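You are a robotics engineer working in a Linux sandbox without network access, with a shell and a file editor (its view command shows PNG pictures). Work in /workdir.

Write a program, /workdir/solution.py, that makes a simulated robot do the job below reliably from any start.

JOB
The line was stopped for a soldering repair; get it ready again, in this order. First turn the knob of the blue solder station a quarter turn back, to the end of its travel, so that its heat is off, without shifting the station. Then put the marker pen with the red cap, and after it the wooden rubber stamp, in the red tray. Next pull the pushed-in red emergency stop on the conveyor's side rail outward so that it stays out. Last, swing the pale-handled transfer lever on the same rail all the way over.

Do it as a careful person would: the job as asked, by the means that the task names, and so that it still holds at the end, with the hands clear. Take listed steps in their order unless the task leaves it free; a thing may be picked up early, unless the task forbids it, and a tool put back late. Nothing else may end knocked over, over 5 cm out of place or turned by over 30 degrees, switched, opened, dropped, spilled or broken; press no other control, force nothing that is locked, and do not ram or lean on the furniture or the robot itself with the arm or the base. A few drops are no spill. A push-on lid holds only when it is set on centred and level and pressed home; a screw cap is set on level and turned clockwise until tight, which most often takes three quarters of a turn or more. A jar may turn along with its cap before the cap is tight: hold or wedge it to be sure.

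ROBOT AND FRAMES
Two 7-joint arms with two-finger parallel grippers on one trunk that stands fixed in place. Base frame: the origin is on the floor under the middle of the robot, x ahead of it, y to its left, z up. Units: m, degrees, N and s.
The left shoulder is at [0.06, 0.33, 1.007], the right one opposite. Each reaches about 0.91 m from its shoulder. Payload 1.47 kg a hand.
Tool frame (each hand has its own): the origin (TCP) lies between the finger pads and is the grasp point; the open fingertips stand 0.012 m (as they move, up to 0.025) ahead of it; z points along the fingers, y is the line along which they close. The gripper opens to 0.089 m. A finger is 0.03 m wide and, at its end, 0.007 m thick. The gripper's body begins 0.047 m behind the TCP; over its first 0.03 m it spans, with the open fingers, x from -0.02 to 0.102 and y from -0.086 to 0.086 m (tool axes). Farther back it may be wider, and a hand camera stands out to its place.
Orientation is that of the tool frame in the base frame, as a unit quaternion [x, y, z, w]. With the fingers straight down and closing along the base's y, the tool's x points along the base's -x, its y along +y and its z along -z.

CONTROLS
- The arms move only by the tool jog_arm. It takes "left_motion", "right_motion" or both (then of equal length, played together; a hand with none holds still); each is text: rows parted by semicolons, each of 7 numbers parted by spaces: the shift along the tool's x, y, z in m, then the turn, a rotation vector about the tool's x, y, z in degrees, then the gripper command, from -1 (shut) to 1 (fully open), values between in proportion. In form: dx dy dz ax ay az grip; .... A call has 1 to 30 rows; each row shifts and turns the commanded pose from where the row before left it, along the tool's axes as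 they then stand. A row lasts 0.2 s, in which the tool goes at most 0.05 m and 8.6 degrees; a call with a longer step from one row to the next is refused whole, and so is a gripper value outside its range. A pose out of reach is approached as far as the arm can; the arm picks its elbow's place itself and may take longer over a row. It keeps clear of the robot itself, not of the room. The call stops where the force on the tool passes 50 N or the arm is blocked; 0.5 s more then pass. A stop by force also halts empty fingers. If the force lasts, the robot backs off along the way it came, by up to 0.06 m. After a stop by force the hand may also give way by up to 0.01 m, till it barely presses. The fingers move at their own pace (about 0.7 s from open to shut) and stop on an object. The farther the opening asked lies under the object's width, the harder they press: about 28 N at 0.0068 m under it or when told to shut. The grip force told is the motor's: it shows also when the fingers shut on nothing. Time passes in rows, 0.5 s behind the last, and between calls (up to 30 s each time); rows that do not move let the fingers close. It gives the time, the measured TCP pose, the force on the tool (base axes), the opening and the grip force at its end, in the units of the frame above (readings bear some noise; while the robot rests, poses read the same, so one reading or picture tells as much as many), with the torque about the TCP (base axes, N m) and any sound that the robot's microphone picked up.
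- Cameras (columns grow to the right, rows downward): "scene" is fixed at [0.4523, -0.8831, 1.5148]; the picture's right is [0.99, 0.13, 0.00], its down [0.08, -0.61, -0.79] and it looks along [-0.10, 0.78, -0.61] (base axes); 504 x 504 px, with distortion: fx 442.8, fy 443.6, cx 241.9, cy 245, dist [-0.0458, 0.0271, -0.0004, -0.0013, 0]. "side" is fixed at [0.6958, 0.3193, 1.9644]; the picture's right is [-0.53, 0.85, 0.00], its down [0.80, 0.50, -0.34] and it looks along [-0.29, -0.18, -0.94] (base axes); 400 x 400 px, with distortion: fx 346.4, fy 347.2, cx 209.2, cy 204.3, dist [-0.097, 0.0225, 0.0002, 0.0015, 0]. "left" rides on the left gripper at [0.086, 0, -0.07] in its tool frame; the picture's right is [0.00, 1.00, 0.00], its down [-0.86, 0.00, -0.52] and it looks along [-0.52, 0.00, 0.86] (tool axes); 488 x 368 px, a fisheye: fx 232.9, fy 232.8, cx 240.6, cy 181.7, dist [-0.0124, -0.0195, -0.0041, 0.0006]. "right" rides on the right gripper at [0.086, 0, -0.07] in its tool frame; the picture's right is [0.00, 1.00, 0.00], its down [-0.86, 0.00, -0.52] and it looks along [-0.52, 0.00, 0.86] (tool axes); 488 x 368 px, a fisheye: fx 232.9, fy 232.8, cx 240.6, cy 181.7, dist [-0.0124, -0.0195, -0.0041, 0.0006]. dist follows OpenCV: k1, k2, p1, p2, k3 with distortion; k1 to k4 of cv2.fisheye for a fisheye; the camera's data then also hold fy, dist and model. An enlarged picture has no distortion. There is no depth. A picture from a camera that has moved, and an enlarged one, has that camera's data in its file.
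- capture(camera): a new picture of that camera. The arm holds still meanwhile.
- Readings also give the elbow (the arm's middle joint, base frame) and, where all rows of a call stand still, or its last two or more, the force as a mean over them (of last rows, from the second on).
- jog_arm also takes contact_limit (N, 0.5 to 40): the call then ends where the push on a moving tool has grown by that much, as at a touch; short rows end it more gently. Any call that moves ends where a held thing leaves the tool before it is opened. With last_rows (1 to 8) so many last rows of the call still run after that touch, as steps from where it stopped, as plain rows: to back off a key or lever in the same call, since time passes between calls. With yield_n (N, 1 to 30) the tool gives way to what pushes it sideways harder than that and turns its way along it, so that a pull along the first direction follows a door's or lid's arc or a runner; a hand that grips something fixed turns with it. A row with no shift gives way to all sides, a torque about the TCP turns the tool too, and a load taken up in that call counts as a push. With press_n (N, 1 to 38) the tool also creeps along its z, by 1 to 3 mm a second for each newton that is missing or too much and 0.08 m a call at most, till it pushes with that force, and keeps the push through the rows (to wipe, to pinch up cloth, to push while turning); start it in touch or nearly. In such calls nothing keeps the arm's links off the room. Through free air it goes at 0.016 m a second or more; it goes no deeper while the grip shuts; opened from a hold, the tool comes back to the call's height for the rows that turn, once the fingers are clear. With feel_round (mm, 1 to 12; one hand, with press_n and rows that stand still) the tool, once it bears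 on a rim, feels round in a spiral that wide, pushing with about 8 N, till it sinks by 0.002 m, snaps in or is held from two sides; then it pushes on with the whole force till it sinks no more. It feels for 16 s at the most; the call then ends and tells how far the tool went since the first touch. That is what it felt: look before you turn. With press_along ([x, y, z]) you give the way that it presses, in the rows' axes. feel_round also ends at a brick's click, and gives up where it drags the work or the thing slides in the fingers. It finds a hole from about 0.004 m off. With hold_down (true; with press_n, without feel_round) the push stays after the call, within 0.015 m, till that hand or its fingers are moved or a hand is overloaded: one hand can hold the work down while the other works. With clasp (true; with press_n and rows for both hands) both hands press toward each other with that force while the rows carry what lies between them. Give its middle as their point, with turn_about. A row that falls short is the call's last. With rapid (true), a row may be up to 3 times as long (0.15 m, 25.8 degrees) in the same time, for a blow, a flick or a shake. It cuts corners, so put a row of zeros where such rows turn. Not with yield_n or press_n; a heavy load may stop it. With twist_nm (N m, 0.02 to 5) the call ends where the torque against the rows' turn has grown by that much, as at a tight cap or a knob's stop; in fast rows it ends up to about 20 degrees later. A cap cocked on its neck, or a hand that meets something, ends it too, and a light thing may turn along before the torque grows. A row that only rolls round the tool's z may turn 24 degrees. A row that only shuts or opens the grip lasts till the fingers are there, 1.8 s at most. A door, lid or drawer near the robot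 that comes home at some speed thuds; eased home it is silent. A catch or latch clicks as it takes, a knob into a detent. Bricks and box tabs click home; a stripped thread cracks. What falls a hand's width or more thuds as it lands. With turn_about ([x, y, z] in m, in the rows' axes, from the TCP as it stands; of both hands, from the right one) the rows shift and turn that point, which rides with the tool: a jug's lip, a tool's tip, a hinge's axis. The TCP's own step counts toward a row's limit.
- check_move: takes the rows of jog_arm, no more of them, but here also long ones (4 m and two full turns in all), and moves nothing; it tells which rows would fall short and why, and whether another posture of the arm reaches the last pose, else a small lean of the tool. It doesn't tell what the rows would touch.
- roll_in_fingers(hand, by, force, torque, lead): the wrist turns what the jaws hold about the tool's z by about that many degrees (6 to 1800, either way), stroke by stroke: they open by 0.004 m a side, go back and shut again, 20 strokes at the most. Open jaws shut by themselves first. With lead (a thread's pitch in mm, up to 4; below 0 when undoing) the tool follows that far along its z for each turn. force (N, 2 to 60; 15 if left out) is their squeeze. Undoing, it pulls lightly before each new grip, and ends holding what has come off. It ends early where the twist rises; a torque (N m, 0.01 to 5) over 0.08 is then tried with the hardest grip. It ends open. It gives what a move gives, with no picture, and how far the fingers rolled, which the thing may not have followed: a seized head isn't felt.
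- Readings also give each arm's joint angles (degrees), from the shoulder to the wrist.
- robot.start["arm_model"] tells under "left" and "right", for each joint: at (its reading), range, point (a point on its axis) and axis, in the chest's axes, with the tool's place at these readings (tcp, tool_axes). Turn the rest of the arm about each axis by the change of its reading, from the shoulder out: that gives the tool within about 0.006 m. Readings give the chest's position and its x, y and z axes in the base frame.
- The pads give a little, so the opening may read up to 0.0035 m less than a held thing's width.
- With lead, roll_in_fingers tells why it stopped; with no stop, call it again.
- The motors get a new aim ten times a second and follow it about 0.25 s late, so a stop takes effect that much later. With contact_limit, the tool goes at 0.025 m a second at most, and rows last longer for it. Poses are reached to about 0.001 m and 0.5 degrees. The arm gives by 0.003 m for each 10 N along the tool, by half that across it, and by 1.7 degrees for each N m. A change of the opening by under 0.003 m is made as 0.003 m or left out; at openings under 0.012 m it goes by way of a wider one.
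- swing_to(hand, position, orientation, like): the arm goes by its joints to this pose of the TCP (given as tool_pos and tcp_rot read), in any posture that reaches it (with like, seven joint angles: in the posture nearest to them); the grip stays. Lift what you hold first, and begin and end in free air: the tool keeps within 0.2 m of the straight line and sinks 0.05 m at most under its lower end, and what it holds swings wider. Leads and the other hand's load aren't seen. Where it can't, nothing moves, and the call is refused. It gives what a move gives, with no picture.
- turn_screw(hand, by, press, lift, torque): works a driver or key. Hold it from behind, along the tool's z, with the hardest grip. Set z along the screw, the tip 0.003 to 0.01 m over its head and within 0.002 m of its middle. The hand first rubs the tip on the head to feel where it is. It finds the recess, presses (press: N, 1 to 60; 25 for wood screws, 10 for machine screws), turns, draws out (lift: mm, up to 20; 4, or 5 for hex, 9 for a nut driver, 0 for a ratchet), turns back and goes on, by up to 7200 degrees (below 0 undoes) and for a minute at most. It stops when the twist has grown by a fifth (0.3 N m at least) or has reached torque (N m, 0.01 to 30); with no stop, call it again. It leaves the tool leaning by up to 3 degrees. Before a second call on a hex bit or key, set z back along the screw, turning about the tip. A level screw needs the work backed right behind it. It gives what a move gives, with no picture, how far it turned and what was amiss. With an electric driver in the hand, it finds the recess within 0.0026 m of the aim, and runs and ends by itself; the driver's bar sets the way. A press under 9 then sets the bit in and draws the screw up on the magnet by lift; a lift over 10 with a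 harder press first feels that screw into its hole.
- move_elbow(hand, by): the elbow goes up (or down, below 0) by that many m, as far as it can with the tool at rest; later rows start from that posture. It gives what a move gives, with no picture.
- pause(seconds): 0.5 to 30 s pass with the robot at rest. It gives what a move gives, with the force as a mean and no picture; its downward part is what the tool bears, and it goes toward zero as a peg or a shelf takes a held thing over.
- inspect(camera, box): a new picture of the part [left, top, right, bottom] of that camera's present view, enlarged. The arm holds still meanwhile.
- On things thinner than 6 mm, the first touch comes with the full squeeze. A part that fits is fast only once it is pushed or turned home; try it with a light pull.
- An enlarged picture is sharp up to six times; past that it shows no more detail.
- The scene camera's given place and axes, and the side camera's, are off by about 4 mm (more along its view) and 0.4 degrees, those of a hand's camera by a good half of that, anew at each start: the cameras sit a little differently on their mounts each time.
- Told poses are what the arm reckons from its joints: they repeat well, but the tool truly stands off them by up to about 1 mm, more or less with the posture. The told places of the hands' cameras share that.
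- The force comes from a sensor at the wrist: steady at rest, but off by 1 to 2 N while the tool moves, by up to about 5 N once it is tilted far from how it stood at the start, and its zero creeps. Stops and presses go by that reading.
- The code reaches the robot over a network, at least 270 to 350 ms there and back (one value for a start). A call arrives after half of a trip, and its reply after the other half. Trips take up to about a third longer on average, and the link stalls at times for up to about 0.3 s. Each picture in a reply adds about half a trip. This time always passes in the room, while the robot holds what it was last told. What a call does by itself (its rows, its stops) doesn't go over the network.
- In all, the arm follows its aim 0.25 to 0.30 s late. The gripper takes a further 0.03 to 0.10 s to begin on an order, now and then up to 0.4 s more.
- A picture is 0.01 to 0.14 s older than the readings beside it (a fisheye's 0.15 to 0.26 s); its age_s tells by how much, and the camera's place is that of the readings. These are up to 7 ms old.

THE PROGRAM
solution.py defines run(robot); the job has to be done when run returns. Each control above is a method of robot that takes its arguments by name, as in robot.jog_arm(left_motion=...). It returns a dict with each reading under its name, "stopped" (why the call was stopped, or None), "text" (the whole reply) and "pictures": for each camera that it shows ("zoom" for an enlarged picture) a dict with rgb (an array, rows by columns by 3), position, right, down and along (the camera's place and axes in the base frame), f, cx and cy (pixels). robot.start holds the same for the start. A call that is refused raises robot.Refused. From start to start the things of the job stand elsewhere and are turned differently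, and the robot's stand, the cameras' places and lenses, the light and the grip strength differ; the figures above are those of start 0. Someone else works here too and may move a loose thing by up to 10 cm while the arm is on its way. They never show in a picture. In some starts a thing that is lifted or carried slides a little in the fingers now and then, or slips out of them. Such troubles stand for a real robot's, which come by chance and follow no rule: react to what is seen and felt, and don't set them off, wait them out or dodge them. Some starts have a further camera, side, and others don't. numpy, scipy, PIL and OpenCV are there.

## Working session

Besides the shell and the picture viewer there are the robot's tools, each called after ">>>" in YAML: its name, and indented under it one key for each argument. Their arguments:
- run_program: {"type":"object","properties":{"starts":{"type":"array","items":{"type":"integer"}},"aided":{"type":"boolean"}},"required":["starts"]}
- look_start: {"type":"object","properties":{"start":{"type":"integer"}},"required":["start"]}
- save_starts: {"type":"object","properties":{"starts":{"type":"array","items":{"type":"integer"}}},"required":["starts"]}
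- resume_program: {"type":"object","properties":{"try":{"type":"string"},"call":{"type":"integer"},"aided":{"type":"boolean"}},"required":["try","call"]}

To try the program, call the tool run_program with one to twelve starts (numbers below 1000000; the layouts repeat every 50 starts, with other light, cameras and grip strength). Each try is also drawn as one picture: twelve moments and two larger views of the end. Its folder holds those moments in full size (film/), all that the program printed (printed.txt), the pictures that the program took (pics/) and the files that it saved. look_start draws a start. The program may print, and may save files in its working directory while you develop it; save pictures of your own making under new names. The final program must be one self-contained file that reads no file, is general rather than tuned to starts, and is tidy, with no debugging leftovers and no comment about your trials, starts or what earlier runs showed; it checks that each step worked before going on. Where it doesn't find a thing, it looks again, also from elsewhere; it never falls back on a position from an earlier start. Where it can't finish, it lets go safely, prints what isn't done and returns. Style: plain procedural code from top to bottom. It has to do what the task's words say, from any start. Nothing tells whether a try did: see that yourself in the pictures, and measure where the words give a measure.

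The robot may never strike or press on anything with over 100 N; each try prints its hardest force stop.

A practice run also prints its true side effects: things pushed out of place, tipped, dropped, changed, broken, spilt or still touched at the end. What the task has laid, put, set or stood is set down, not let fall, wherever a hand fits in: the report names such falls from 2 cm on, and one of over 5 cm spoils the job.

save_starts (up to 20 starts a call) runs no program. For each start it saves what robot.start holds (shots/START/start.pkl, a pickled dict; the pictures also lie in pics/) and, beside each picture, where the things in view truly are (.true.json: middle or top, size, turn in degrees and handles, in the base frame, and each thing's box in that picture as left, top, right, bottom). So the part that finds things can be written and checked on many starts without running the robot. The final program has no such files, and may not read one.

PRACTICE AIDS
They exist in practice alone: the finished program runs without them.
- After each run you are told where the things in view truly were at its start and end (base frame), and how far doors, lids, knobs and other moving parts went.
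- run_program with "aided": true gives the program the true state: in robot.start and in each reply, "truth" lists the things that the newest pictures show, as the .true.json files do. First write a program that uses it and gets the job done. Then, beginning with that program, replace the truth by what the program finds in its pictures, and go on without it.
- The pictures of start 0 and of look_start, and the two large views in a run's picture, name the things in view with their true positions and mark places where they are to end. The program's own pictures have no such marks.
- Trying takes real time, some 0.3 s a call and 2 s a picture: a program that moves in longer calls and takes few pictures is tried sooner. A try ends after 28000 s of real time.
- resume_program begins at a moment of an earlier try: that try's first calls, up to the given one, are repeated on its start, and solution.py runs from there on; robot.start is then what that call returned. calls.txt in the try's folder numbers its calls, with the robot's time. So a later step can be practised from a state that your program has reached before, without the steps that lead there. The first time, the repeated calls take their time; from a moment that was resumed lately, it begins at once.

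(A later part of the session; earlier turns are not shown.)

```bash
cd /workdir && ls && cat runs/023_start437/printed.txt && ls runs/023_start437/pics | head -100 && cat mf.py && cat lg.sh && cat mk.sh
```

```text
bad.pkl
c1.py
c2.py
c3.py
c4.py
c5.py
c6.py
c7.py
cal.pkl
cands.pkl
debug_tail.py
dev.py
e1.py
e2.py
e3.py
e4.py
ed.py
explore2.py
final_v1.py
final_v2.py
geo.py
k2.py
k3.py
k4.py
k5.py
k6.py
k7.py
k8.py
k9.py
kin.py
lg.sh
lib1.py
m1.py
m2.py
mf.py
mk.sh
mont.py
p1.py
p2.py
p3.py
pics
q1.py
q2.py
q3.py
q4.py
q5.py
q6.py
q7.py
q8.py
runs
s1.py
s2.py
s3.py
s4.py
s5.py
s6.py
s7.py
set.pkl
set2.pkl
shots
sl.py
solution.py
src
src_bak1
src_bak2
src_bak3
src_bak4
start0
stress_base.py
stress_tail.py
summ.py
t1.py
t2.py
t3.py
t4.py
t5.py
t6.py
t7.py
t8.py
t9.py
v
w1.py
w2.py
w3.py
w4.py
w5.py
w6.py
w7.py
Done: turn the heat off
Stopped: the hand can't bring the marker into the tray. Not done: put the marker in the tray; put the stamp in the tray; pull the emergency stop out; swing the lever over
000_left.json
000_left.png
000_right.json
000_right.png
000_scene.json
000_scene.png
000_side.json
000_side.png
004_left.json
004_left.png
008_left.json
008_left.png
010_zoom.json
010_zoom.png
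013_zoom.json
013_zoom.png
028_zoom.json
028_zoom.png
032_left.json
032_left.png
035_left.json
035_left.png
037_left.json
037_left.png
041_left.json
041_left.png
044_left.json
044_left.png
046_left.json
046_left.png
050_left.json
050_left.png
053_left.json
053_left.png
055_left.json
055_left.png
059_left.json
059_left.png
061_left.json
061_left.png
064_left.json
064_left.png
066_left.json
066_left.png
069_left.json
069_left.png
072_left.json
072_left.png
074_left.json
074_left.png
078_left.json
078_left.png
080_left.json
080_left.png
083_left.json
083_left.png
086_left.json
086_left.png
089_left.json
089_left.png
091_left.json
091_left.png
095_left.json
095_left.png
097_left.json
097_left.png
100_left.json
100_left.png
103_left.json
103_left.png
106_left.json
106_left.png
109_left.json
109_left.png
111_left.json
111_left.png
114_left.json
114_left.png
118_left.json
118_left.png
120_left.json
120_left.png
122_left.json
122_left.png
126_left.json
126_left.png
128_left.json
128_left.png
130_left.json
130_left.png
133_left.json
133_left.png
135_left.json
135_left.png
138_left.json
138_left.png
141_left.json
141_left.png
143_left.json
143_left.png
import sys,cv2
from mont import mont
out=sys.argv[1]; cols=int(sys.argv[2]); sc=float(sys.argv[3])
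ims=[]
for f in sys.argv[4:]:
    im=cv2.resize(cv2.imread(f),None,fx=sc,fy=sc,interpolation=cv2.INTER_CUBIC if sc>1 else cv2.INTER_AREA)
    cv2.putText(im,f.split('/')[1][-9:]+' '+f.split('/')[-1][:-4],(4,14),0,0.45,(0,255,255),1)
    ims.append(im)
cv2.imwrite(out,mont(ims,cols))
#!/bin/sh
# lg.sh run from to
sed -n "/$2/,/$3/p" runs/$1/log.txt | grep -v "solder station None\| capture \|settle NOT" | sed 's/<put_in_tray//; s/<put_[a-z]*_in_tray//; s/jog_a //; s/ STOPPED stopped in row/ STOP/; s/(left hand): //; s/(right hand): //; s/the force on the tool changed by as much.*as far[a-z ,;]*/touch /; s/the commanded pose is now the measured one//' | if [ "$4" = j ]; then cat; else sed 's/ J\[[^]]*\]//'; fi | cut -c1-240
#!/bin/sh
cd /workdir
cat src/*.py > solution.py
[ "$1" = final ] || cat debug_tail.py >> solution.py
[ "$1" = stress ] && cat stress_tail.py >> solution.py
python -c "import ast;ast.parse(open('solution.py').read())" && wc -l solution.py
```

```bash
cd /workdir && cat src/a_head.py src/b_see.py src/c_find.py
```

```text
"""Gets the line ready: heat off, marker and stamp into the tray, stop pulled out, lever swung over.

Things are found in the hand cameras' pictures by fitting their outlines to colour. The left hand
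works on the bench, the right hand on the conveyor's rail. Lengths are in m, angles in degrees;
a pose is a pair (position, rotation matrix).
"""
from itertools import product
from types import SimpleNamespace

import cv2
import numpy as np
from scipy.spatial.transform import Rotation

X, Y, Z = LEVEL = np.eye(3)
OPEN, RELEASE = 0.089, 0.013
BENCH_GUESS = 0.765
SWING_HEIGHT = 0.3
LIKE_ENOUGH = 0.55
SHOULDERS = {"left": np.array([0.06, 0.33, 1.007]), "right": np.array([0.06, -0.33, 1.007])}
# The middle and half-width of the square in which each hand looks for its work.
FIELDS = {"left": (np.array([0.62, 0.28, 0]), 0.42), "right": (np.array([0.31, -0.33, 0]), 0.35)}
# Where each hand looks from: the arm's bearing and reach, the camera's heading and the tool's pitch.
VANTAGES = {"left": [(-15, 0.48, -15, 30), (-40, 0.5, -40, 15), (15, 0.55, 15, 15), (-15, 0.42, -15, 0),
                     (-10, 0.68, -10, 25)],
            "right": [(0, 0.29, -90, 10), (22, 0.33, -90, 0), (-35, 0.33, -90, 0), (0, 0.36, 0, 0)]}
# With the elbow inward the left wrist has room to roll both ways at the knob.
KNOB_POSTURE = [59, 66, -137, 131, 55, 103, 94]


# ---------------------------------------------------------------- geometry

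def turn(axis, degrees):
    """Rotation matrix about a unit axis."""
    x, y, z = axis
    cross = np.array([[0.0, -z, y], [z, 0.0, -x], [-y, x, 0.0]])
    angle = np.radians(degrees)
    return LEVEL + np.sin(angle) * cross + (1 - np.cos(angle)) * cross @ cross


def turn_between(first, second):
    """Rotation vector (degrees, base axes) from one orientation to another."""
    return Rotation.from_matrix(second @ first.T).as_rotvec(degrees=True)


def facing(heading, pitch=0):
    """Tool orientation with the camera toward heading and the fingers down, tipped that way by pitch."""
    return turn(Z, heading) @ turn(Y, -pitch) @ turn(X, 180)


def wrap(degrees):
    return (degrees + 180) % 360 - 180


def bearing(vector):
    return np.degrees(np.arctan2(vector[..., 1], vector[..., 0]))


def length(vector):
    return np.sqrt(np.sum(vector * vector, axis=-1))


def outward(pose, points):
    """Points of a pose's own frame in the base frame."""
    return pose[0] + points @ pose[1].T


def inward(pose, points):
    """Base-frame points in a pose's own frame."""
    return (points - pose[0]) @ pose[1]


def chain(frame, pose):
    """A pose that is given in a frame's own axes, in the base frame."""
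    return frame[0] + frame[1] @ pose[0], frame[1] @ pose[1]


def relative(frame, pose):
    """A base-frame pose in a frame's own axes."""
    return inward(frame, pose[0]), frame[1].T @ pose[1]


def backed(pose, distance):
    """A tool pose drawn back along the fingers."""
    return pose[0] - distance * pose[1][..., 2], pose[1]


def raised(pose, height):
    return pose[0] + np.multiply.outer(height, Z), pose[1]


def block(xs, ys, zs):
    return np.array(list(product(xs, ys, zs)), float)


def lathe(axis, profile):
    """Rings round the x or z axis; the profile lists (place along the axis, radius)."""
    angles = np.linspace(0, 2 * np.pi, 20, endpoint=False)
    ring = np.outer(np.cos(angles), Y) + np.outer(np.sin(angles), np.cross(axis, Y))
    return np.vstack([along * axis + radius * ring for along, radius in profile])


# ---------------------------------------------------------------- the things, as convex coloured parts
# A part is (colour, points); one that need not show also gives the side from which it can be seen.

# Origin on the bench under the knob's foot, x pointing into the front panel.
STATION = [("blue", block((0.002, 0.14), (-0.148, -0.0685), (0, 0.03))),
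           ("yellow", block((0.009, 0.0675), (-0.142, -0.0825), (0.03, 0.034))),
           ("blue", block((0.0015, 0.1425), (-0.056, 0.056), (0.002, 0.084)))]
IRON_HOLDER = block((0.035, 0.125), (-0.153, -0.09), (0, 0.135))
# Origin at the knob's foot.
KNOB_HEIGHT, KNOB_LENGTH, KNOB_WIDTH, KNOB_OFF = 0.028, 0.018, 0.0255, 2.5
KNOB = lathe(X, [(-0.0166, 0.0112), (-0.0158, 0.012), (-0.0015, 0.0126)])
# Origin in the middle of the underside, x along the long side.
TRAY_INSIDE, TRAY_FLOOR, TRAY_RIM, TRAY_NUDGE = np.array([0.096, 0.066]), 0.004, 0.05, 0.033
TRAY = [("red", np.vstack([block((-0.1005, 0.1005), (-0.0708, 0.0708), (0, TRAY_RIM)),
                           block((-0.1045, 0.1045), (-0.0755, 0.0755), (0.041, 0.045))]))]
TRAY_WALLS = [wall * [side, side, 1] for side in (-1, 1)
              for wall in (block((TRAY_INSIDE[0], 0.105), (-0.076, 0.076), (0, TRAY_RIM)),
                           block((-0.105, 0.105), (TRAY_INSIDE[1], 0.076), (0, TRAY_RIM)))]
# Origin in the middle, x toward the cap.
MARKER = [("red", lathe(X, [(-0.0675, 0.008), (-0.06, 0.008)])),
          ("red", lathe(X, [(0.021, 0.009), (0.064, 0.009), (0.0675, 0.006)])),
          ("white", lathe(X, [(along, 0.0082) for along in (-0.06, -0.04, -0.02, 0, 0.019)]))]
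# Origin in the middle of the rubber, x along the block, z up the handle.
STAMP = [("wood", block(np.linspace(-0.0302, 0.0302, 7), (-0.015, 0, 0.015), (0.003, 0.02))),
         ("wood", lathe(Z, [(0.02, 0.0076), (0.04, 0.0076)])),
         ("wood", lathe(Z, [(0.039, 0.0076), (0.054, 0.0155), (0.066, 0.0155), (0.076, 0.008)])),
         ("label", block((-0.0235, 0.0235), (-0.0153,), (0.008, 0.018)), -Y),
         ("rubber", block((-0.0285, 0.0285), (-0.0138, 0.0138), (0.003, 0)), -Z)]
# Origin in the middle of the cap's top, x along the rail.
STOP_TRAVEL, STOP_WIDTH = 0.012, 0.054
STOP = [("glossy red", np.vstack([block((-0.044, 0.044), (-0.022, 0.022), (0,)),
                                  block((-0.043, 0.043), (-0.0275, 0.0275), (-0.005, -0.0185))])),
        ("glossy red", block((-0.0525, -0.047), (-0.0205, 0.0205), (-0.006, -0.0475))),
        ("glossy red", block((0.047, 0.0525), (-0.0205, 0.0205), (-0.006, -0.0475)))]
# Origin on the pivot, z up the lever.
LEVER_THROW, LEVER_GRIP, LEVER_WIDTH = 50, 0.168, 0.029
LEVER = [("pale blue", lathe(Z, [(0.088, 0.0125), (0.168, 0.0125)])),
         ("grey", lathe(Z, [(0.168, 0.0145), (0.186, 0.0145)]), Z),
         ("glossy blue", lathe(Z, [(0.186, 0.014)]))]


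def fingertip(opening):
    """How far ahead of the TCP the fingertips stand."""
    return np.sqrt(0.055 ** 2 - (opening / 2 - 0.009) ** 2) - 0.03


def finger_pieces(opening):
    """Corners (y, z) of a finger's pad and of its linkage, in the tool frame."""
    half, tip = opening / 2, fingertip(opening)
    return ([(half, tip), (half + 0.007, tip), (half + 0.012, tip - 0.02), (half + 0.012, tip - 0.045),
             (half, tip - 0.04)],
            [(half + 0.004, tip - 0.04), (half + 0.018, tip - 0.04), (0.054 + 0.5 * half, -0.058), (half, -0.058)])


def kind(parts, size, rests, telltales, solids=None, yaws=range(0, 360, 15)):
    """What is known of a thing: its parts, the half-width of a view that holds it, its ways of resting
    (orientation, origin's height over the bench), its tell-tale patches (colour, middle, area range),
    the boxes that the hand must keep clear of, and the turns about the vertical to try."""
    outlines = [part[1] for part in parts]
    return SimpleNamespace(parts=parts, size=size, rests=rests, telltales=telltales, yaws=yaws,
                           points=np.vstack(outlines),
                           lows=np.array([points.min(axis=0) for points in solids or outlines]),
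                           highs=np.array([points.max(axis=0) for points in solids or outlines]))


KINDS = {
    "solder station": kind(STATION, 0.26, [(LEVEL, 0)], [("yellow", (0.038, -0.112, 0.033), 0.0008, 0.007)],
                           solids=[STATION[0][1], STATION[2][1], IRON_HOLDER, KNOB + KNOB_HEIGHT * Z]),
    "tray": kind(TRAY, 0.2, [(LEVEL, 0)], [("red", (0, 0, 0.035), 0.006, 0.09)], solids=TRAY_WALLS,
                 yaws=range(0, 180, 15)),
    "marker": kind(MARKER, 0.13, [(LEVEL, 0.009)],
                   [("red", (0.044, 0, 0), 0.0003, 0.0025), ("white", (-0.02, 0, 0), 0.0005, 0.003)]),
    "stamp": kind(STAMP, 0.1, [(LEVEL, 0), (turn(X, 90), 0.0155), (turn(X, -90), 0.0155),
                               (turn(Y, 104), 0.03), (turn(Y, -104), 0.03)],
                  [("wood", (0, 0, along), 0.0007, 0.009) for along in (0.032, 0.044, 0.056)]),
    "emergency stop": kind(STOP, 0.11, [(LEVEL, 0.02)], [("red", (0, 0, -0.01), 0.002, 0.016)],
                           yaws=range(0, 180, 15)),
    "lever": kind(LEVER, 0.13, [(LEVEL, -0.065)], [("pale blue", (0, 0, 0.14), 0.0004, 0.012)], yaws=[0]),
}
ON_BENCH = ("solder station", "tray", "marker", "stamp")
# Where the things to be carried can be taken: (cost, point, line along which the fingers close, width).
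HANDLES = {
    "marker": [(abs(along) / 0.015, along * X, Y, 0.017) for along in (0, 0.02, -0.02, 0.045, -0.045)],
    "stamp": [*[(0, 0.059 * Z, turn(Z, yaw) @ X, 0.031) for yaw in range(0, 180, 30)],
              (2, 0.011 * Z, X, 0.061), (2, 0.011 * Z, Y, 0.031), (2.5, 0.038 * Z, Z, 0.077),
              (3, 0.01 * Z + 0.026 * X, Z, 0.019), (3, 0.01 * Z - 0.026 * X, Z, 0.019)],
}

# ---------------------------------------------------------------- seeing

def project(picture, points):
    """Pixels of base-frame points in a hand camera's picture, fisheye or enlarged."""
    axes = np.array([picture["right"], picture["down"], picture["along"]])
    x, y, z = np.moveaxis((points - picture["position"]) @ axes.T, -1, 0)
    if picture.get("model") == "fisheye":
        radius = np.hypot(x, y) + 1e-9
        angle = np.arctan2(radius, z)
        scale = angle * np.polyval([*picture["dist"][::-1], 1], angle ** 2) / radius
    else:
        scale = 1 / np.maximum(z, 1e-6)
    return (picture["f"] * x * scale + picture["cx"],
            picture.get("fy", picture["f"]) * y * scale + picture["cy"])


def ramp(value, edge, width):
    """From -1 well below the edge to 1 well above it."""
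    return np.clip((value - edge) / width, -1, 1)


def colour_evidence(rgb):
    """For each colour, how far each pixel speaks for it (1) or against it (-1)."""
    logs = np.log(rgb + 0.02)
    warm, golden = logs[..., 0] - logs[..., 1], logs[..., 1] - logs[..., 2]
    tint, bright = warm + golden, rgb.max(axis=2)
    rules = {
        "red": [np.maximum(ramp(warm, 0.45, 0.15), ramp((warm - golden) * bright, 0.22, 0.08)),
                ramp(-golden, -0.35, 0.1)],
        "blue": [ramp(-tint, 0.1, 0.1), ramp(-golden, 0.05, 0.05)],
        "yellow": [ramp(golden, 0.5, 0.15), ramp(-warm, -0.35, 0.1)],
        "wood": [ramp(tint, 0.28, 0.06), ramp(golden, 0.16, 0.04), ramp(-golden, -0.5, 0.1),
                 ramp(-warm, -0.55, 0.1), ramp(bright, 0.28, 0.08)],
        "white": [ramp(-golden, -0.06, 0.035), ramp(tint, -0.15, 0.05), ramp(-warm, -0.4, 0.15),
                  ramp(bright, 0.55, 0.15)],
        "pale blue": [ramp(-warm * bright, 0.035, 0.02), ramp(tint, -0.35, 0.08), ramp(bright, 0.48, 0.1)],
        "glare": [ramp(-tint, -0.015, 0.015), ramp(tint, -0.35, 0.08), ramp(bright, 1, 0.02)],
    }
    evidence = {name: np.min(terms, axis=0) for name, terms in rules.items()}
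    evidence["label"] = np.minimum(0, -evidence["wood"])
    evidence["rubber"] = np.minimum(0, evidence["red"])
    evidence["glossy red"] = np.maximum(evidence["red"], np.minimum(0, ramp(rgb.min(axis=2), 0.9, 0.1)))
    evidence["glossy blue"] = np.maximum(evidence["pale blue"], evidence["glare"])
    evidence["grey"] = np.maximum(0, evidence["pale blue"])
    return evidence


def plan_view(picture, centre, half_width, size=200):
    """The picture laid onto the level plane through centre, as edges and colour evidence; rows run along x."""
    step = 2 * half_width / size
    offsets = (np.arange(size) - (size - 1) / 2) * step
    columns, rows = project(picture, centre + offsets[:, None, None] * X + offsets[None, :, None] * Y)
    columns, rows = columns.astype(np.float32), rows.astype(np.float32)
    rgb = cv2.remap(picture["balanced"], columns, rows, cv2.INTER_LINEAR)
    known = cv2.remap(picture["free"], columns, rows, cv2.INTER_NEAREST)
    edges = cv2.morphologyEx(cv2.GaussianBlur(np.log(rgb + 0.05), (0, 0), 1), cv2.MORPH_GRADIENT, np.ones((5, 5)))
    return SimpleNamespace(eye=picture["position"], centre=centre, step=step, size=size, known=known,
                           edges=np.minimum(edges.max(axis=2), 0.35),
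                           evidence={name: value * known for name, value in colour_evidence(rgb).items()})


def paint(view, parts, pose):
    """Picture of a thing at a pose in a plan view: each pixel holds the number of its part, or 0."""
    labels = np.zeros((view.size, view.size), np.uint8)
    for number, (_, points, *side) in enumerate(parts, 1):
        if side and (inward(pose, view.eye) - points[0]) @ side[0] < 0:
            continue
        rays = outward(pose, points) - view.eye
        scale = (view.centre[2] - view.eye[2]) / np.minimum(rays[:, 2:], -0.005)
        spots = (view.eye + rays * scale - view.centre)[:, 1::-1] / view.step + (view.size - 1) / 2
        hull = cv2.convexHull(np.round(np.clip(spots, -2000, 2000) * 16).astype(np.int32))
        cv2.fillConvexPoly(labels, hull, number, shift=4)
    return labels


def gain(views, parts, pose):
    """Area of the right colour less area of the wrong colour under a thing's outline."""
    total = 0.0
    for view in views:
        labels = paint(view, parts, pose)
        for number, part in enumerate(parts, 1):
            total += float(view.evidence[part[0]][labels == number].sum()) * view.step ** 2
    return total


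def likeness(views, parts, pose, least_share=0.5):
    """How well a thing explains its poorest view: each colour fills its parts and ends at them."""
    colours, marks = [part[0] for part in parts if len(part) == 2], []
    for view in views:
        labels = paint(view, parts, pose)
        inside = (labels > 0).astype(np.uint8)
        near, far = (cv2.dilate(inside, np.ones((width, width), np.uint8)) for width in (7, 19))
        border = (far > near) & (view.known > 0)
        if view.known[inside > 0].sum() <= least_share * inside.sum() or not border.any():
            return -1.0
        for colour in set(colours):
            numbers = [number for number, part in enumerate(parts, 1) if part[0] == colour]
            area = np.isin(labels, numbers)
            shown = view.evidence[colour][area & (view.known > 0)]
            marks.append(float(np.mean(shown > 0)) if len(shown) > 0.6 * least_share * area.sum() else 0.0)
        marks.append(1 - float(np.mean(view.evidence[colours[-1]][border] > 0)))
    return min(marks)


def sharpness(view, parts, pose):
    """How strong an edge runs along a thing's outline."""
    inside = (paint(view, parts, pose) > 0).astype(np.uint8)
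    outline = cv2.morphologyEx(inside, cv2.MORPH_GRADIENT, np.ones((2, 2))) * view.known
    return float((view.edges * outline).sum() / max(1, outline.sum()))


def climb(score, start, steps, rounds=5):
    """Pattern search for the values with the highest score; a step of 0 keeps that value."""
    best, steps = np.array(start, float), np.array(steps, float)
    top = score(best)
    for _ in range(rounds):
        for _ in range(25):
            before = best
            for move in np.diag(steps)[steps > 0]:
                for trial in (best + move, best - move):
                    value = score(trial)
                    if value > top:
                        best, top = trial, value
                        break
            if best is before:
                break
            onward = 2 * best - before
            value = score(onward)
            if value > top:
                best, top = onward, value
        steps /= 2
    return best


def refine(views, parts, pose, steps):
    """The pose nearby that fits the views best; steps are for x, y, z and the turn about the vertical."""
    pivot = outward(pose, np.vstack([part[1] for part in parts]).mean(axis=0))

    def moved(change):
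        rotation = turn(Z, change[3])
        return pivot + change[:3] + rotation @ (pose[0] - pivot), rotation @ pose[1]

    reluctance = np.array([1e-3, 1e-3, 1e-3, 1e-6])
    return moved(climb(lambda change: gain(views, parts, moved(change)) - reluctance @ np.abs(change),
                       np.zeros(4), steps))


def patches(view, colour, smallest, largest):
    """Middles of the patches of a colour whose area is within bounds, the largest first."""
    mask = cv2.morphologyEx((view.evidence[colour] > 0).astype(np.uint8), cv2.MORPH_OPEN, np.ones((2, 2)))
    _, _, stats, middles = cv2.connectedComponentsWithStats(mask)
    areas = stats[:, cv2.CC_STAT_AREA] * view.step ** 2
    offsets = (middles[:, ::-1] - view.size / 2) * view.step
    return [view.centre + [*offsets[index], 0] for index in np.argsort(-areas)
            if index > 0 and smallest < areas[index] < largest][:5]


def in_tray(rig, points):
    """For each point, whether it is within the tray's walls."""
    return np.all(np.abs(inward(rig.things["tray"], points)[..., :2]) < TRAY_INSIDE + 0.005, axis=-1)


def lies_in_tray(rig, name):
    points = KINDS[name].points
    return in_tray(rig, outward(rig.things[name], (points.min(axis=0) + points.max(axis=0)) / 2))


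def surface_under(rig, point):
    return rig.bench + (TRAY_FLOOR if "tray" in rig.things and in_tray(rig, point) else 0)


def set_bench(rig, height):
    """Takes a measured height for the bench and for what stands on it."""
    rig.things = {name: raised(pose, height - rig.bench) for name, pose in rig.things.items()}
    rig.bench = height


def through_wall(rig, name, pose):
    """Whether a thing to be carried would, at that pose, stick through the tray's wall."""
    if name not in HANDLES or "tray" not in rig.things:
        return False
    inside = in_tray(rig, outward(pose, KINDS[name].points))
    return inside.any() and not inside.all()


def spot(picture, name, rig, expected, half_width):
    """Pose of the named thing in a square round the expected one, or None if the picture doesn't show it."""
    thing = KINDS[name]

    def merit(pose):
        odds = 1 + 0.025 * np.trace(pose[1].T @ expected[1]) - 0.3 * through_wall(rig, name, pose)
        return odds * gain(views, thing.parts, pose)

    height = rig.bench + thing.rests[0][1] + thing.telltales[0][1][2]
    wide = plan_view(picture, np.array([*expected[0][:2], height]), half_width, int(half_width / 0.0015))
    best, best_score = None, 0.0
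    for colour, middle, smallest, largest in thing.telltales:
        for point in patches(wide, colour, smallest, largest):
            views = [plan_view(picture, point, thing.size)]
            surface = surface_under(rig, point) if name in HANDLES else rig.bench
            fits = []
            for rest, lift in thing.rests:
                ray = point - picture["position"]
                anchor = point + ray * (surface + lift + rest[2] @ middle - point[2]) / ray[2]
                rotations = [turn(Z, yaw) @ rest for yaw in thing.yaws]
                guesses = [(anchor - rotation @ middle, rotation) for rotation in rotations]
                fits += [refine(views, thing.parts, guess, (0.008, 0.008, 0, 8))
                         for guess in sorted(guesses, key=merit)[-3:]]
            for pose in fits:
                mark = likeness(views, thing.parts, pose)
                score = merit(pose) * (mark * sharpness(views[0], thing.parts, pose)) ** 2
                if mark > LIKE_ENOUGH and score > best_score:
                    best, best_score = pose, score
    return best


def views_of(pictures, name, pose):
    thing = KINDS[name]
    return [plan_view(picture, outward(pose, np.array(thing.telltales[0][1])), thing.size) for picture in pictures]


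def confirm(pictures, name, pose, steps=(0.003, 0.003, 0, 2), least_share=0.5):
    """The thing's pose refined from where it is believed to be, or None if it isn't seen there."""
    views, parts = views_of(pictures, name, pose), KINDS[name].parts
    fit = refine(views, parts, pose, steps)
    stayed = length(fit[0] - pose[0]) < 0.02 and length(turn_between(pose[1], fit[1])) < 20
    return fit if stayed and likeness(views, parts, fit, least_share) > LIKE_ENOUGH else None


def finger_contrast(picture, brightness, tool, offset):
    """How sharply the open fingertips' edges show where a camera this far off its place would see them."""
    shares = np.linspace(0.1, 0.9, 10)[:, None]
    total = 0.0
    for side in (-1, 1):
        corners = np.array([[0.015, 0.0524, -0.0044], [0.015, 0.0524, 0.0116], [0.015, 0.0448, 0.0116],
                            [-0.015, 0.0448, 0.0116], [-0.015, 0.0448, -0.0164]]) * [1, side, 1]
        edges = np.array([first + shares * (second - first) for first, second in zip(corners, corners[1:])])
        pixels = np.stack(project(picture, outward(tool, edges - offset)), axis=-1)
        along = np.gradient(pixels, axis=1)
        across = 1.2 * side * along[..., ::-1] * [-1, 1] / np.linalg.norm(along, axis=2, keepdims=True)
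        outer, inner = (cv2.remap(brightness, (pixels + sign * across).astype(np.float32), None,
                                  cv2.INTER_LINEAR) for sign in (1, -1))
        total += float(np.mean(outer - inner))
    return total


def calibrate(picture, tool):
    """A hand camera's true offset on its mount, from the open fingertips, and its white, from the gripper."""
    rgb = picture["rgb"].astype(np.float32)
    brightness = cv2.GaussianBlur(rgb.max(axis=2), (0, 0), 0.8)
    grid = np.linspace(-0.006, 0.006, 9)
    first = max(block(grid, grid, grid), key=lambda offset: finger_contrast(picture, brightness, tool, offset))
    offset = climb(lambda offset: finger_contrast(picture, brightness, tool, offset), first, [0.001] * 3)
    middle = rgb.shape[1] // 2
    white = np.median(rgb[-18:-2, middle - 50:middle + 50], axis=(0, 1))
    return SimpleNamespace(offset=offset, white=white / white.max(), middle=(picture["cx"], picture["cy"]))


def prepare(picture, tool, camera, opening):
    """Corrects the camera's place, balances the colours and masks out the gripper."""
    rgb = np.minimum(cv2.GaussianBlur(picture["rgb"].astype(np.float32), (0, 0), 0.6) / camera.white, 255)
    bright = rgb.max(axis=2)
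    picture = {**picture, "position": picture["position"] + tool[1] @ camera.offset,
               "balanced": (rgb / np.percentile(bright[bright > 8], 70)).astype(np.float32)}
    hidden = np.zeros(bright.shape, np.uint8)
    if picture.get("model") == "fisheye":
        hidden[bright < 8] = hidden[int(picture["cy"] + 0.58 * picture["f"]):] = 1
        for piece, side in product(finger_pieces(opening), (-1, 1)):
            corners = np.array([(x, side * y, z) for x in (-0.015, 0.015) for y, z in piece])
            pixels = np.round(np.stack(project(picture, outward(tool, corners)), axis=-1)).astype(np.int32)
            cv2.fillConvexPoly(hidden, cv2.convexHull(pixels), 1)
    return {**picture, "free": 1 - cv2.dilate(hidden, np.ones((5, 5), np.uint8)).astype(np.float32)}


def knob_contrast(picture, blue, foot, gap):
    """How much darker the inside of the knob's outline is than the outside, gap pixels to either side."""
    hull = cv2.convexHull(np.stack(project(picture, outward(foot, KNOB)), axis=-1).astype(np.float32))[:, 0]
    edges = np.roll(hull, -1, axis=0) - hull
    sizes = np.linalg.norm(edges, axis=1) + 1e-6
    across = gap * edges[:, ::-1] * [1, -1] / sizes[:, None]
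    outer, inner = (cv2.remap(blue, (hull + edges / 2 + sign * across)[None].astype(np.float32), None,
                              cv2.INTER_LINEAR)[0] for sign in (1, -1))
    return float(np.average(np.clip(outer - inner, -0.5, 0.5), weights=sizes))


def fit_knob(pictures, foot):
    """Pose of the knob's foot from enlarged pictures, or None if they don't show it near that guess."""
    blues = [np.log(picture["balanced"][..., 2] + 0.02) for picture in pictures]

    def score(place, gap):
        return np.mean([knob_contrast(picture, blue, (place, foot[1]), gap)
                        for picture, blue in zip(pictures, blues)])

    grid = np.linspace(-0.006, 0.006, 7)
    place = max(foot[0] + block(grid, grid, grid), key=lambda trial: score(trial, 9))
    for gap in (6, 2.5):
        place = climb(lambda trial: score(trial, gap), place, [gap * 0.0002] * 3)
    return (place, foot[1]) if score(place, 2.5) > 0.25 else None


def pointer_angle(picture, foot):
    """Clockwise angle of the knob's white line from straight up, from -10 on, or None if it doesn't show."""
    offsets = np.linspace(-0.012, 0.012, 121)
    face = block([-KNOB_LENGTH], offsets, offsets).reshape(121, 121, 3)
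    pixels = np.stack(project(picture, outward(foot, face)), axis=-1).astype(np.float32)
    bright = cv2.remap(picture["balanced"].min(axis=2), pixels, None, cv2.INTER_LINEAR)
    inside = np.hypot(face[..., 1], face[..., 2]) < 0.012
    dark, light = np.percentile(bright[inside], (50, 99.3))
    count, labels = cv2.connectedComponents((inside & (bright > (dark + light) / 2)).astype(np.uint8))
    for line in sorted((face[labels == number, 1:] for number in range(1, count)), key=len, reverse=True):
        if len(line) < 100 or light < 1.8 * dark:
            break
        middle = line.mean(axis=0)
        spreads, directions = np.linalg.eigh(np.cov(line.T))
        along = directions[:, 1] * np.sign(directions[:, 1] @ middle)
        if along @ middle > max(0.004, 0.9 * length(middle)) and spreads[1] > 4 * spreads[0]:
            return float(np.degrees(np.arctan2(-along[0], along[1])) + 10) % 360 - 10
    return None
```

```bash
cd /workdir && cat src/d_plan.py src/e_move.py
```

```text
# ---------------------------------------------------------------- planning the left hand's work

def wrist_of(hand, tool):
    """Where an arm's wrist joint is for a tool pose: behind the hand, set off toward the shoulder."""
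    behind, along = backed(tool, 0.246)[0], tool[1][..., 2]
    across = np.cross(along, np.cross(SHOULDERS[hand] - behind, along))
    return behind + 0.076 * across / length(across)[..., None]


def wound(hand, tool):
    """Bearing of the arm, and how far the hand is turned from having its camera on the far side."""
    arm = bearing(backed(tool, 0.246)[0] - SHOULDERS[hand])
    return arm, wrap(bearing(tool[1][..., 0]) - arm)


def strain(tool):
    """Cost of a tool pose, or of many: it grows as the left arm nears its full stretch, its fold or its
    wrist's stop."""
    span, twist = length(wrist_of("left", tool) - SHOULDERS["left"]), abs(wound("left", tool)[1])
    cost = np.maximum(0, span - 0.615) / 0.008 + np.maximum(0, 0.22 - span) / 0.03 + (twist / 130) ** 4
    return np.where((0.16 < span) & (span < 0.642) & (twist < 150) & (tool[1][..., 2, 2] < -0.6), cost, np.inf)


def finger_points(opening):
    """Outline of the fingers and their knuckles in the tool frame."""
    half, tip = opening / 2, fingertip(opening)
    corners = np.array([(half, tip), (half + 0.007, tip), (half + 0.013, tip - 0.02), (half + 0.014, tip - 0.04),
                        (half + 0.018, tip - 0.048), (0.054 + 0.72 * half, -0.045), (0.056, -0.085)])
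    outline = np.vstack([np.linspace(first, second, 2 + int(length(second - first) / 0.008))
                         for first, second in zip(corners, corners[1:])])
    return np.array([(x, side * y, z) for x in (-0.015, 0, 0.015) for side in (-1, 1) for y, z in outline])


HAND_BODY = np.vstack([block((-0.02, 0, 0.02), np.linspace(-0.05, 0.05, 9), (-0.043, -0.07)),
                       block((-0.038, 0, 0.038), (-0.05, 0, 0.05), (-0.1, -0.13, -0.16, -0.19)),
                       block((-0.056,), (-0.02, 0, 0.02), (-0.078, -0.1, -0.12)),
                       block((0.04, 0.06, 0.08, 0.092, 0.104), (-0.02, 0, 0.02), (-0.06,)),
                       block((0.116,), (-0.02, 0, 0.02), (-0.07, -0.085, -0.1))])


def arm_points(tool, fingers):
    """Points on the hand and on the underside of the forearm."""
    forearm = np.linspace(wrist_of("left", tool), SHOULDERS["left"], 12)[:6] - 0.06 * Z
    return np.vstack([outward(tool, fingers), outward(tool, HAND_BODY), forearm])


def distances(points, name, pose):
    """How far each point is from a thing."""
    local = inward(pose, points)[:, None]
    gaps = np.maximum(np.maximum(KINDS[name].lows - local, local - KINDS[name].highs), 0)
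    return np.sqrt((gaps * gaps).sum(axis=2).min(axis=1))


def clearance(rig, points, apart_from=None):
    """Least distance of the points from the things on the bench."""
    return min(distances(points, name, rig.things[name]).min() for name in ON_BENCH if name != apart_from)


def crowding(gap, wanted):
    """Cost of leaving a smaller gap than wanted."""
    return np.inf if gap < 0.003 else 4 * max(0, 1 - gap / wanted) ** 2


def way_in(tool, opening):
    """Points that the hand and forearm pass through on the last stretch to a pose, or on the first from it."""
    fingers = finger_points(opening)
    return np.vstack([arm_points(backed(tool, distance), fingers) for distance in (0, 0.025, 0.05)])


def wariness(rig, tool):
    """Cost of a grip that is like one that has already missed or met something on its way in."""
    return sum(max(0, 6 - length(tool[0] - miss[0]) / 0.005 - length(turn_between(miss[1], tool[1])) / 20)
               for miss in rig.misses)


def grips(rig, name):
    """Ways of taking a thing where it lies, each with its cost, the tool's pose in the thing's frame,
    the thing's width there and the opening to come with."""
    pose, present, options = rig.things[name], wound("left", rig.aim["left"])[1], []
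    for (cost, point, closing, width), side in product(HANDLES[name], (1, -1)):
        middle, closing = outward(pose, point), side * pose[1] @ closing
        if abs(closing[2]) > 0.3:
            continue
        upright = facing(bearing(closing) + 90) @ turn(X, -np.degrees(np.arcsin(closing[2])))
        for pitch in (0, 10, -10, 20, -20, 28, -28, 36):
            rotation = upright @ turn(Y, pitch)
            sunk = surface_under(rig, middle) + 0.0015 - middle[2] - (finger_points(width) @ rotation[2]).min()
            tool = backed((middle, rotation), max(0.005, sunk / -rotation[2, 2]))
            effort = (cost + max(strain(tool), strain(backed(tool, 0.13))) + max(pitch / 30, -pitch / 12)
                      + abs(wound("left", tool)[1] - present) / 150 + wariness(rig, tool))
            for opening, risk in ((min(OPEN, width + 0.024), 0), (width + 0.012, 3)) if effort < np.inf else ():
                points = way_in(tool, opening)
                total = effort + risk + crowding(clearance(rig, points, name), 0.014)
                if total < np.inf and distances(points, name, pose).min() > 0.002:
                    options.append(SimpleNamespace(cost=total, pose=relative(pose, tool), width=width, opening=opening))
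                    break
    return options


def leanings(name, rotation):
    """Turns in a thing's own axes with which it may be set down, since it settles by itself: (cost, turn).
    What lies may be rolled about its long axis, and a lying stamp may have its handle raised."""
    axis = X if name == "marker" else Z
    hinge = np.cross(axis, rotation[2])
    if length(hinge) < 0.5:
        return [(0, LEVEL)]
    rolls = [((roll / 22) ** 2, turn(axis, roll)) for roll in (0, 10, -10, 20, -20, 30, -30)]
    tilts = [(tilt / 60, turn(hinge / length(hinge), tilt)) for tilt in (15, 30, 45, 60, 75)]
    return rolls if name == "marker" else rolls + tilts


def berths(rig, name):
    """Places for a thing in the tray, on its floor or else on what lies there: costs, origins and orientations."""
    tray, pose, points = rig.things["tray"], rig.things[name], KINDS[name].points
    square = bearing(tray[1][:, 0]) - bearing(pose[1][:, 0])
    floor = outward(tray, block(np.linspace(-0.06, 0.06, 13), np.linspace(-0.036, 0.036, 9), [0.01]))
    to_walls = distances(floor, "tray", tray)
    leans = [(cost, lean, (points @ pose[1][2]).min() - (points @ lean.T @ pose[1][2]).min())
             for cost, lean in leanings(name, pose[1])]
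    options = []
    for yaw in (0, 20, 40, 140, 160, 180, 200, 220, 320, 340) if name == "marker" else range(0, 360, 30):
        rotation = turn(Z, square + yaw) @ pose[1]
        turned = points @ rotation.T
        anchor = np.array([*(turned.min(axis=0) + turned.max(axis=0))[:2] / 2, turned[:, 2].min() - TRAY_FLOOR])
        for place in block((-0.05, -0.03, -0.015, 0, 0.015, 0.03, 0.05), np.linspace(-0.036, 0.036, 7), (0, 0.022)):
            origin = outward(tray, place) - anchor
            if not in_tray(rig, origin + turned).all():
                continue
            cost = crowding(clearance(rig, origin + turned, name), 0.028) + (place[1] / 0.045) ** 4 + place[2] / 0.003
            if name == "marker":
                room = np.minimum(to_walls, distances(floor, name, (origin, rotation))).max()
                cost += crowding(room - 0.018, 0.034)
            options += [(cost + extra, origin + rise * Z, rotation @ lean) for extra, lean, rise in leans]
    return [np.array(column) for column in zip(*options)]


def plan(rig, name, options):
    """The best of the grips on a thing, with the tool pose that sets it in the tray; None if there is none."""
    berth_costs, *places = berths(rig, name)
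    best, least = None, np.inf
    for grip in sorted(options, key=lambda option: option.cost):
        tools, opening = chain(places, grip.pose), grip.width + RELEASE
        lowest = tools[0][:, 2] + (tools[1][:, 2] @ finger_points(opening).T).min(axis=1)
        drops = np.maximum(0, rig.bench + TRAY_FLOOR + 0.0005 - lowest)
        tools, taken = raised(tools, drops), wound("left", chain(rig.things[name], grip.pose))[1]
        costs = (grip.cost + berth_costs + strain(raised(tools, 0.09)) + np.where(drops < 0.018, drops / 0.008, np.inf)
                 + abs(wound("left", tools)[1] - taken) / 250)
        for index in np.argsort(costs):
            if costs[index] >= least:
                break
            tool = tools[0][index], tools[1][index]
            cost = costs[index] + crowding(clearance(rig, way_in(tool, opening), name), 0.014)
            if cost < least:
                best, least = (grip, tool), cost
    return best


def nudges(rig, name):
    """Pushes on the tray's walls that make room for taking a thing: (cost, first tool pose, last tool pose)."""
    tray, options = rig.things["tray"], []
    for way, half in zip(np.array([X, -X, Y, -Y]) @ tray[1].T, np.repeat(TRAY_INSIDE, 2)):
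        after = SimpleNamespace(**vars(rig))
        after.things = {**rig.things, "tray": (tray[0] + TRAY_NUDGE * way, tray[1])}
        if (clearance(after, outward(after.things["tray"], np.vstack(TRAY_WALLS)), "tray") < 0.003
                or not plan(after, name, grips(after, name))):
            continue
        for wall, pitch in product((half, -half - 0.009), (0, 20, 36)):
            rotation = facing(bearing(tray[0] - SHOULDERS["left"]), pitch)
            points = finger_points(0) @ rotation.T
            tips = points[points[:, 2] < points[:, 2].min() + 0.02]
            touch = tray[0] + wall * way + 0.033 * Z - tips[:, 2].min() * Z - [*tips.mean(axis=0)[:2], 0]
            touch -= way * ((tips - tips.mean(axis=0)) @ way).max()
            first, last = (touch - 0.012 * way, rotation), (touch + TRAY_NUDGE * way, rotation)
            cost = (max(strain(raised(first, 0.06)), strain(raised(last, 0.06))) + pitch / 30 + (wall < 0)
                    + crowding(clearance(rig, way_in(first, 0)), 0.014)
                    + crowding(clearance(after, way_in(last, 0), "tray"), 0.014))
            options.append((cost, first, last))
    return [option for option in options if option[0] < np.inf]


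# ---------------------------------------------------------------- moving

def require(condition, trouble):
    if not condition:
        raise RuntimeError(trouble)


def pose_of(rig, hand):
    rotation = Rotation.from_quat(rig.readings[hand + "_tcp_rot"]).as_matrix()
    return np.array(rig.readings[hand + "_tool_pos"]), rotation


def force_on(rig, hand):
    return np.array(rig.readings[hand + "_ft_force"])


def holds(rig, hand, width):
    return abs(rig.readings[hand + "_gripper_width"] - width) < 0.005


def settle(rig, hand, reply, goal):
    """Takes in a move's readings and tells whether the hand got to its goal."""
    rig.readings.update(reply)
    actual = pose_of(rig, hand)
    arrived = (not reply["stopped"] and length(turn_between(goal[1], actual[1])) < 3
               and length(goal[0] - actual[0]) < 0.0025 + 0.0004 * length(force_on(rig, hand)))
    rig.aim[hand] = goal if arrived else actual
    return arrived


def eased(steps):
    """Shares of a move, row by row, easing in and out and at no time faster than that many even steps."""
    times = np.linspace(0, 1, int(1.5 * steps) + 2)[1:]
    return times * times * (3 - 2 * times)


def glide(start, goal, step=0.04, spin=0.0):
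    """Poses from start to goal, with spin degrees of the turn made about the vertical."""
    tilt = turn_between(turn(Z, spin) @ start[1], goal[1])
    return [(start[0] + share * (goal[0] - start[0]),
             Rotation.from_rotvec(share * tilt, degrees=True).as_matrix() @ turn(Z, share * spin) @ start[1])
            for share in eased(max(length(goal[0] - start[0]) / step, (abs(spin) + length(tilt)) / 8))]


def follow(rig, hand, poses, **limits):
    """Moves a hand through the poses; tells whether it got to the last one."""
    grip = min(1, 2 * rig.opening[hand] / OPEN - 1)
    for index in range(0, len(poses), 30):
        stretch, rows = poses[index:index + 30], []
        for first, second in zip([rig.aim[hand], *stretch], stretch):
            shift, rotation = relative(first, second)
            rows.append(" ".join(f"{value:.6f}" for value in (*shift, *turn_between(LEVEL, rotation), grip)))
        reply = rig.robot.jog_arm(**{hand + "_motion": ";".join(rows)}, **limits)
        if not settle(rig, hand, reply, stretch[-1]):
            return False
    return True


def go(rig, hand, goal, step=0.04, **limits):
    return follow(rig, hand, glide(rig.aim[hand], goal, step), **limits)


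def reach(rig, hand, goal):
    """A move through free air that has to end at or close to its goal."""
    if not go(rig, hand, goal):
        go(rig, hand, goal, contact_limit=8)
    require(length(goal[0] - rig.aim[hand][0]) < 0.015, f"the {hand} arm can't get where it should")


def set_fingers(rig, hand, opening):
    rig.opening[hand] = opening
    follow(rig, hand, [rig.aim[hand]] * 2)


def drawn_up(rig, hand, pose, height):
    """A tool pose drawn back along the fingers to at least that height over the bench, and in to the arm's reach."""
    pose = backed(pose, max(0, (pose[0][2] - rig.bench - height) / pose[1][2, 2]))
    arm = wrist_of(hand, pose) - SHOULDERS[hand]
    excess = max(0, 1 - np.sqrt(0.635 ** 2 - arm[2] ** 2) / length(arm[:2]))
    return pose[0] - excess * arm * [1, 1, 0], pose[1]


def withdraw(rig, hand, height):
    """Draws a hand up; where a joint's stop holds it back, also over to the side of its shoulder."""
    goal = drawn_up(rig, hand, rig.aim[hand], height)
    if rig.aim[hand][0][2] < goal[0][2] - 0.01 and not go(rig, hand, goal) and rig.aim[hand][0][2] < goal[0][2] - 0.01:
        reach(rig, hand, (goal[0] + (SHOULDERS[hand] - goal[0]) * Y / 2, goal[1]))


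def swing(rig, hand, goal, posture=None):
    """Takes a hand to a pose by its joints, high over the work and by default with the elbow up."""
    withdraw(rig, hand, SWING_HEIGHT)
    high = drawn_up(rig, hand, goal, SWING_HEIGHT)
    arm, twist = wound(hand, high)
    side = 1 if hand == "left" else -1
    posture = posture or [-side * arm, -10, 0, 120, 0, 85, side * twist]
    try:
        reply = rig.robot.swing_to(hand=hand, position=high[0].tolist(), like=[float(angle) for angle in posture],
                                   orientation=Rotation.from_matrix(high[1]).as_quat().tolist())
    except rig.robot.Refused:
        reply = None
    if not (reply and settle(rig, hand, reply, high)):
        reach(rig, hand, high)
    if length(goal[0] - high[0]) > 0.01:
        reach(rig, hand, goal)


def unwind(rig):
    """Lifts the left hand high and gives the arm, which may have wound itself up, its usual posture again."""
    swing(rig, "left", drawn_up(rig, "left", rig.aim["left"], SWING_HEIGHT))


def travel(rig, goal):
    """Takes the left hand and its load up, across and down, high enough to clear what is on the bench."""
    start, fingers, load = rig.aim["left"], finger_points(rig.opening["left"]), None
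    if rig.load:
        load = rig.load.name
        fingers = np.vstack([fingers, inward(rig.load.pose, KINDS[load].points)])
    spin = sum(wound("left", goal)) - sum(wound("left", start))
    tallest = max(outward(rig.things[name], KINDS[name].points)[:, 2].max()
                  for name in ("tray", *HANDLES) if name != load)
    for height in tallest + np.arange(0.02, 0.14, 0.015):
        first, last = (raised(pose, max(0, height - outward(pose, fingers)[:, 2].min())) for pose in (start, goal))
        across = glide(first, last, 0.035, spin)
        if all(clearance(rig, arm_points(pose, fingers), load) > 0.018 for pose in across):
            break
    return follow(rig, "left", glide(start, first, 0.03) + across + glide(last, goal, 0.03))


# ---------------------------------------------------------------- looking

def look(rig, hand, enlarged=False):
    """A new picture from a hand's camera, or an enlarged one of the middle of its view."""
    camera = rig.cameras[hand]
    if enlarged:
        box = [int(place) + side for side in (-70, 70) for place in camera.middle]
        picture = rig.robot.inspect(camera=hand, box=box)["pictures"]["zoom"]
    else:
        picture = rig.robot.capture(camera=hand)["pictures"][hand]
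    return prepare(picture, pose_of(rig, hand), camera, rig.readings[hand + "_gripper_width"])


def survey(rig, hand, picture, sought=None, lost=False):
    """Tells whether the picture shows the sought thing, and notes its place and, on the bench, the others'.
    A thing is looked for near where it was; only if it is new or lost, also in the hand's whole field.
    The others are looked for anew only where the picture speaks against their last place, and what has
    been put in the tray only there."""
    middle, half_width = FIELDS[hand]
    shown = False
    for name in ON_BENCH if hand == "left" else [sought]:
        if rig.load and name == rig.load.name:
            continue
        last, pose = rig.things.get(name), None
        if last and name != sought:
            mark = likeness(views_of([picture], name, last), KINDS[name].parts, last, least_share=0.7)
            if mark < 0:
                continue
            pose = confirm([picture], name, last) or (last if mark > LIKE_ENOUGH else None)
        if last and not pose:
            pose = spot(picture, name, rig, last, 0.22)
        if not pose and (not last or (lost and name == sought)):
            pose = spot(picture, name, rig, (middle, LEVEL), half_width)
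        if pose and (name not in rig.stowed or in_tray(rig, pose[0])):
            rig.things[name], shown = pose, shown or name == sought
    return shown


def vantage(rig, hand, number):
    """One of a hand's high poses from which to look over its part of the room."""
    arm, distance, heading, pitch = VANTAGES[hand][number]
    position = SHOULDERS[hand] + distance * turn(Z, arm) @ X
    return np.array([*position[:2], rig.bench + SWING_HEIGHT]), facing(heading, pitch)


def find(rig, hand, name):
    """Looks for a thing from where the hand is and then from elsewhere; gives the picture that shows it."""
    for number in range(len(VANTAGES[hand]) + 1):
        if number:
            swing(rig, hand, vantage(rig, hand, number - 1))
        picture = look(rig, hand)
        if survey(rig, hand, picture, name, lost=number > 0):
            return picture
    raise RuntimeError(f"the {name} is nowhere to be seen")
```

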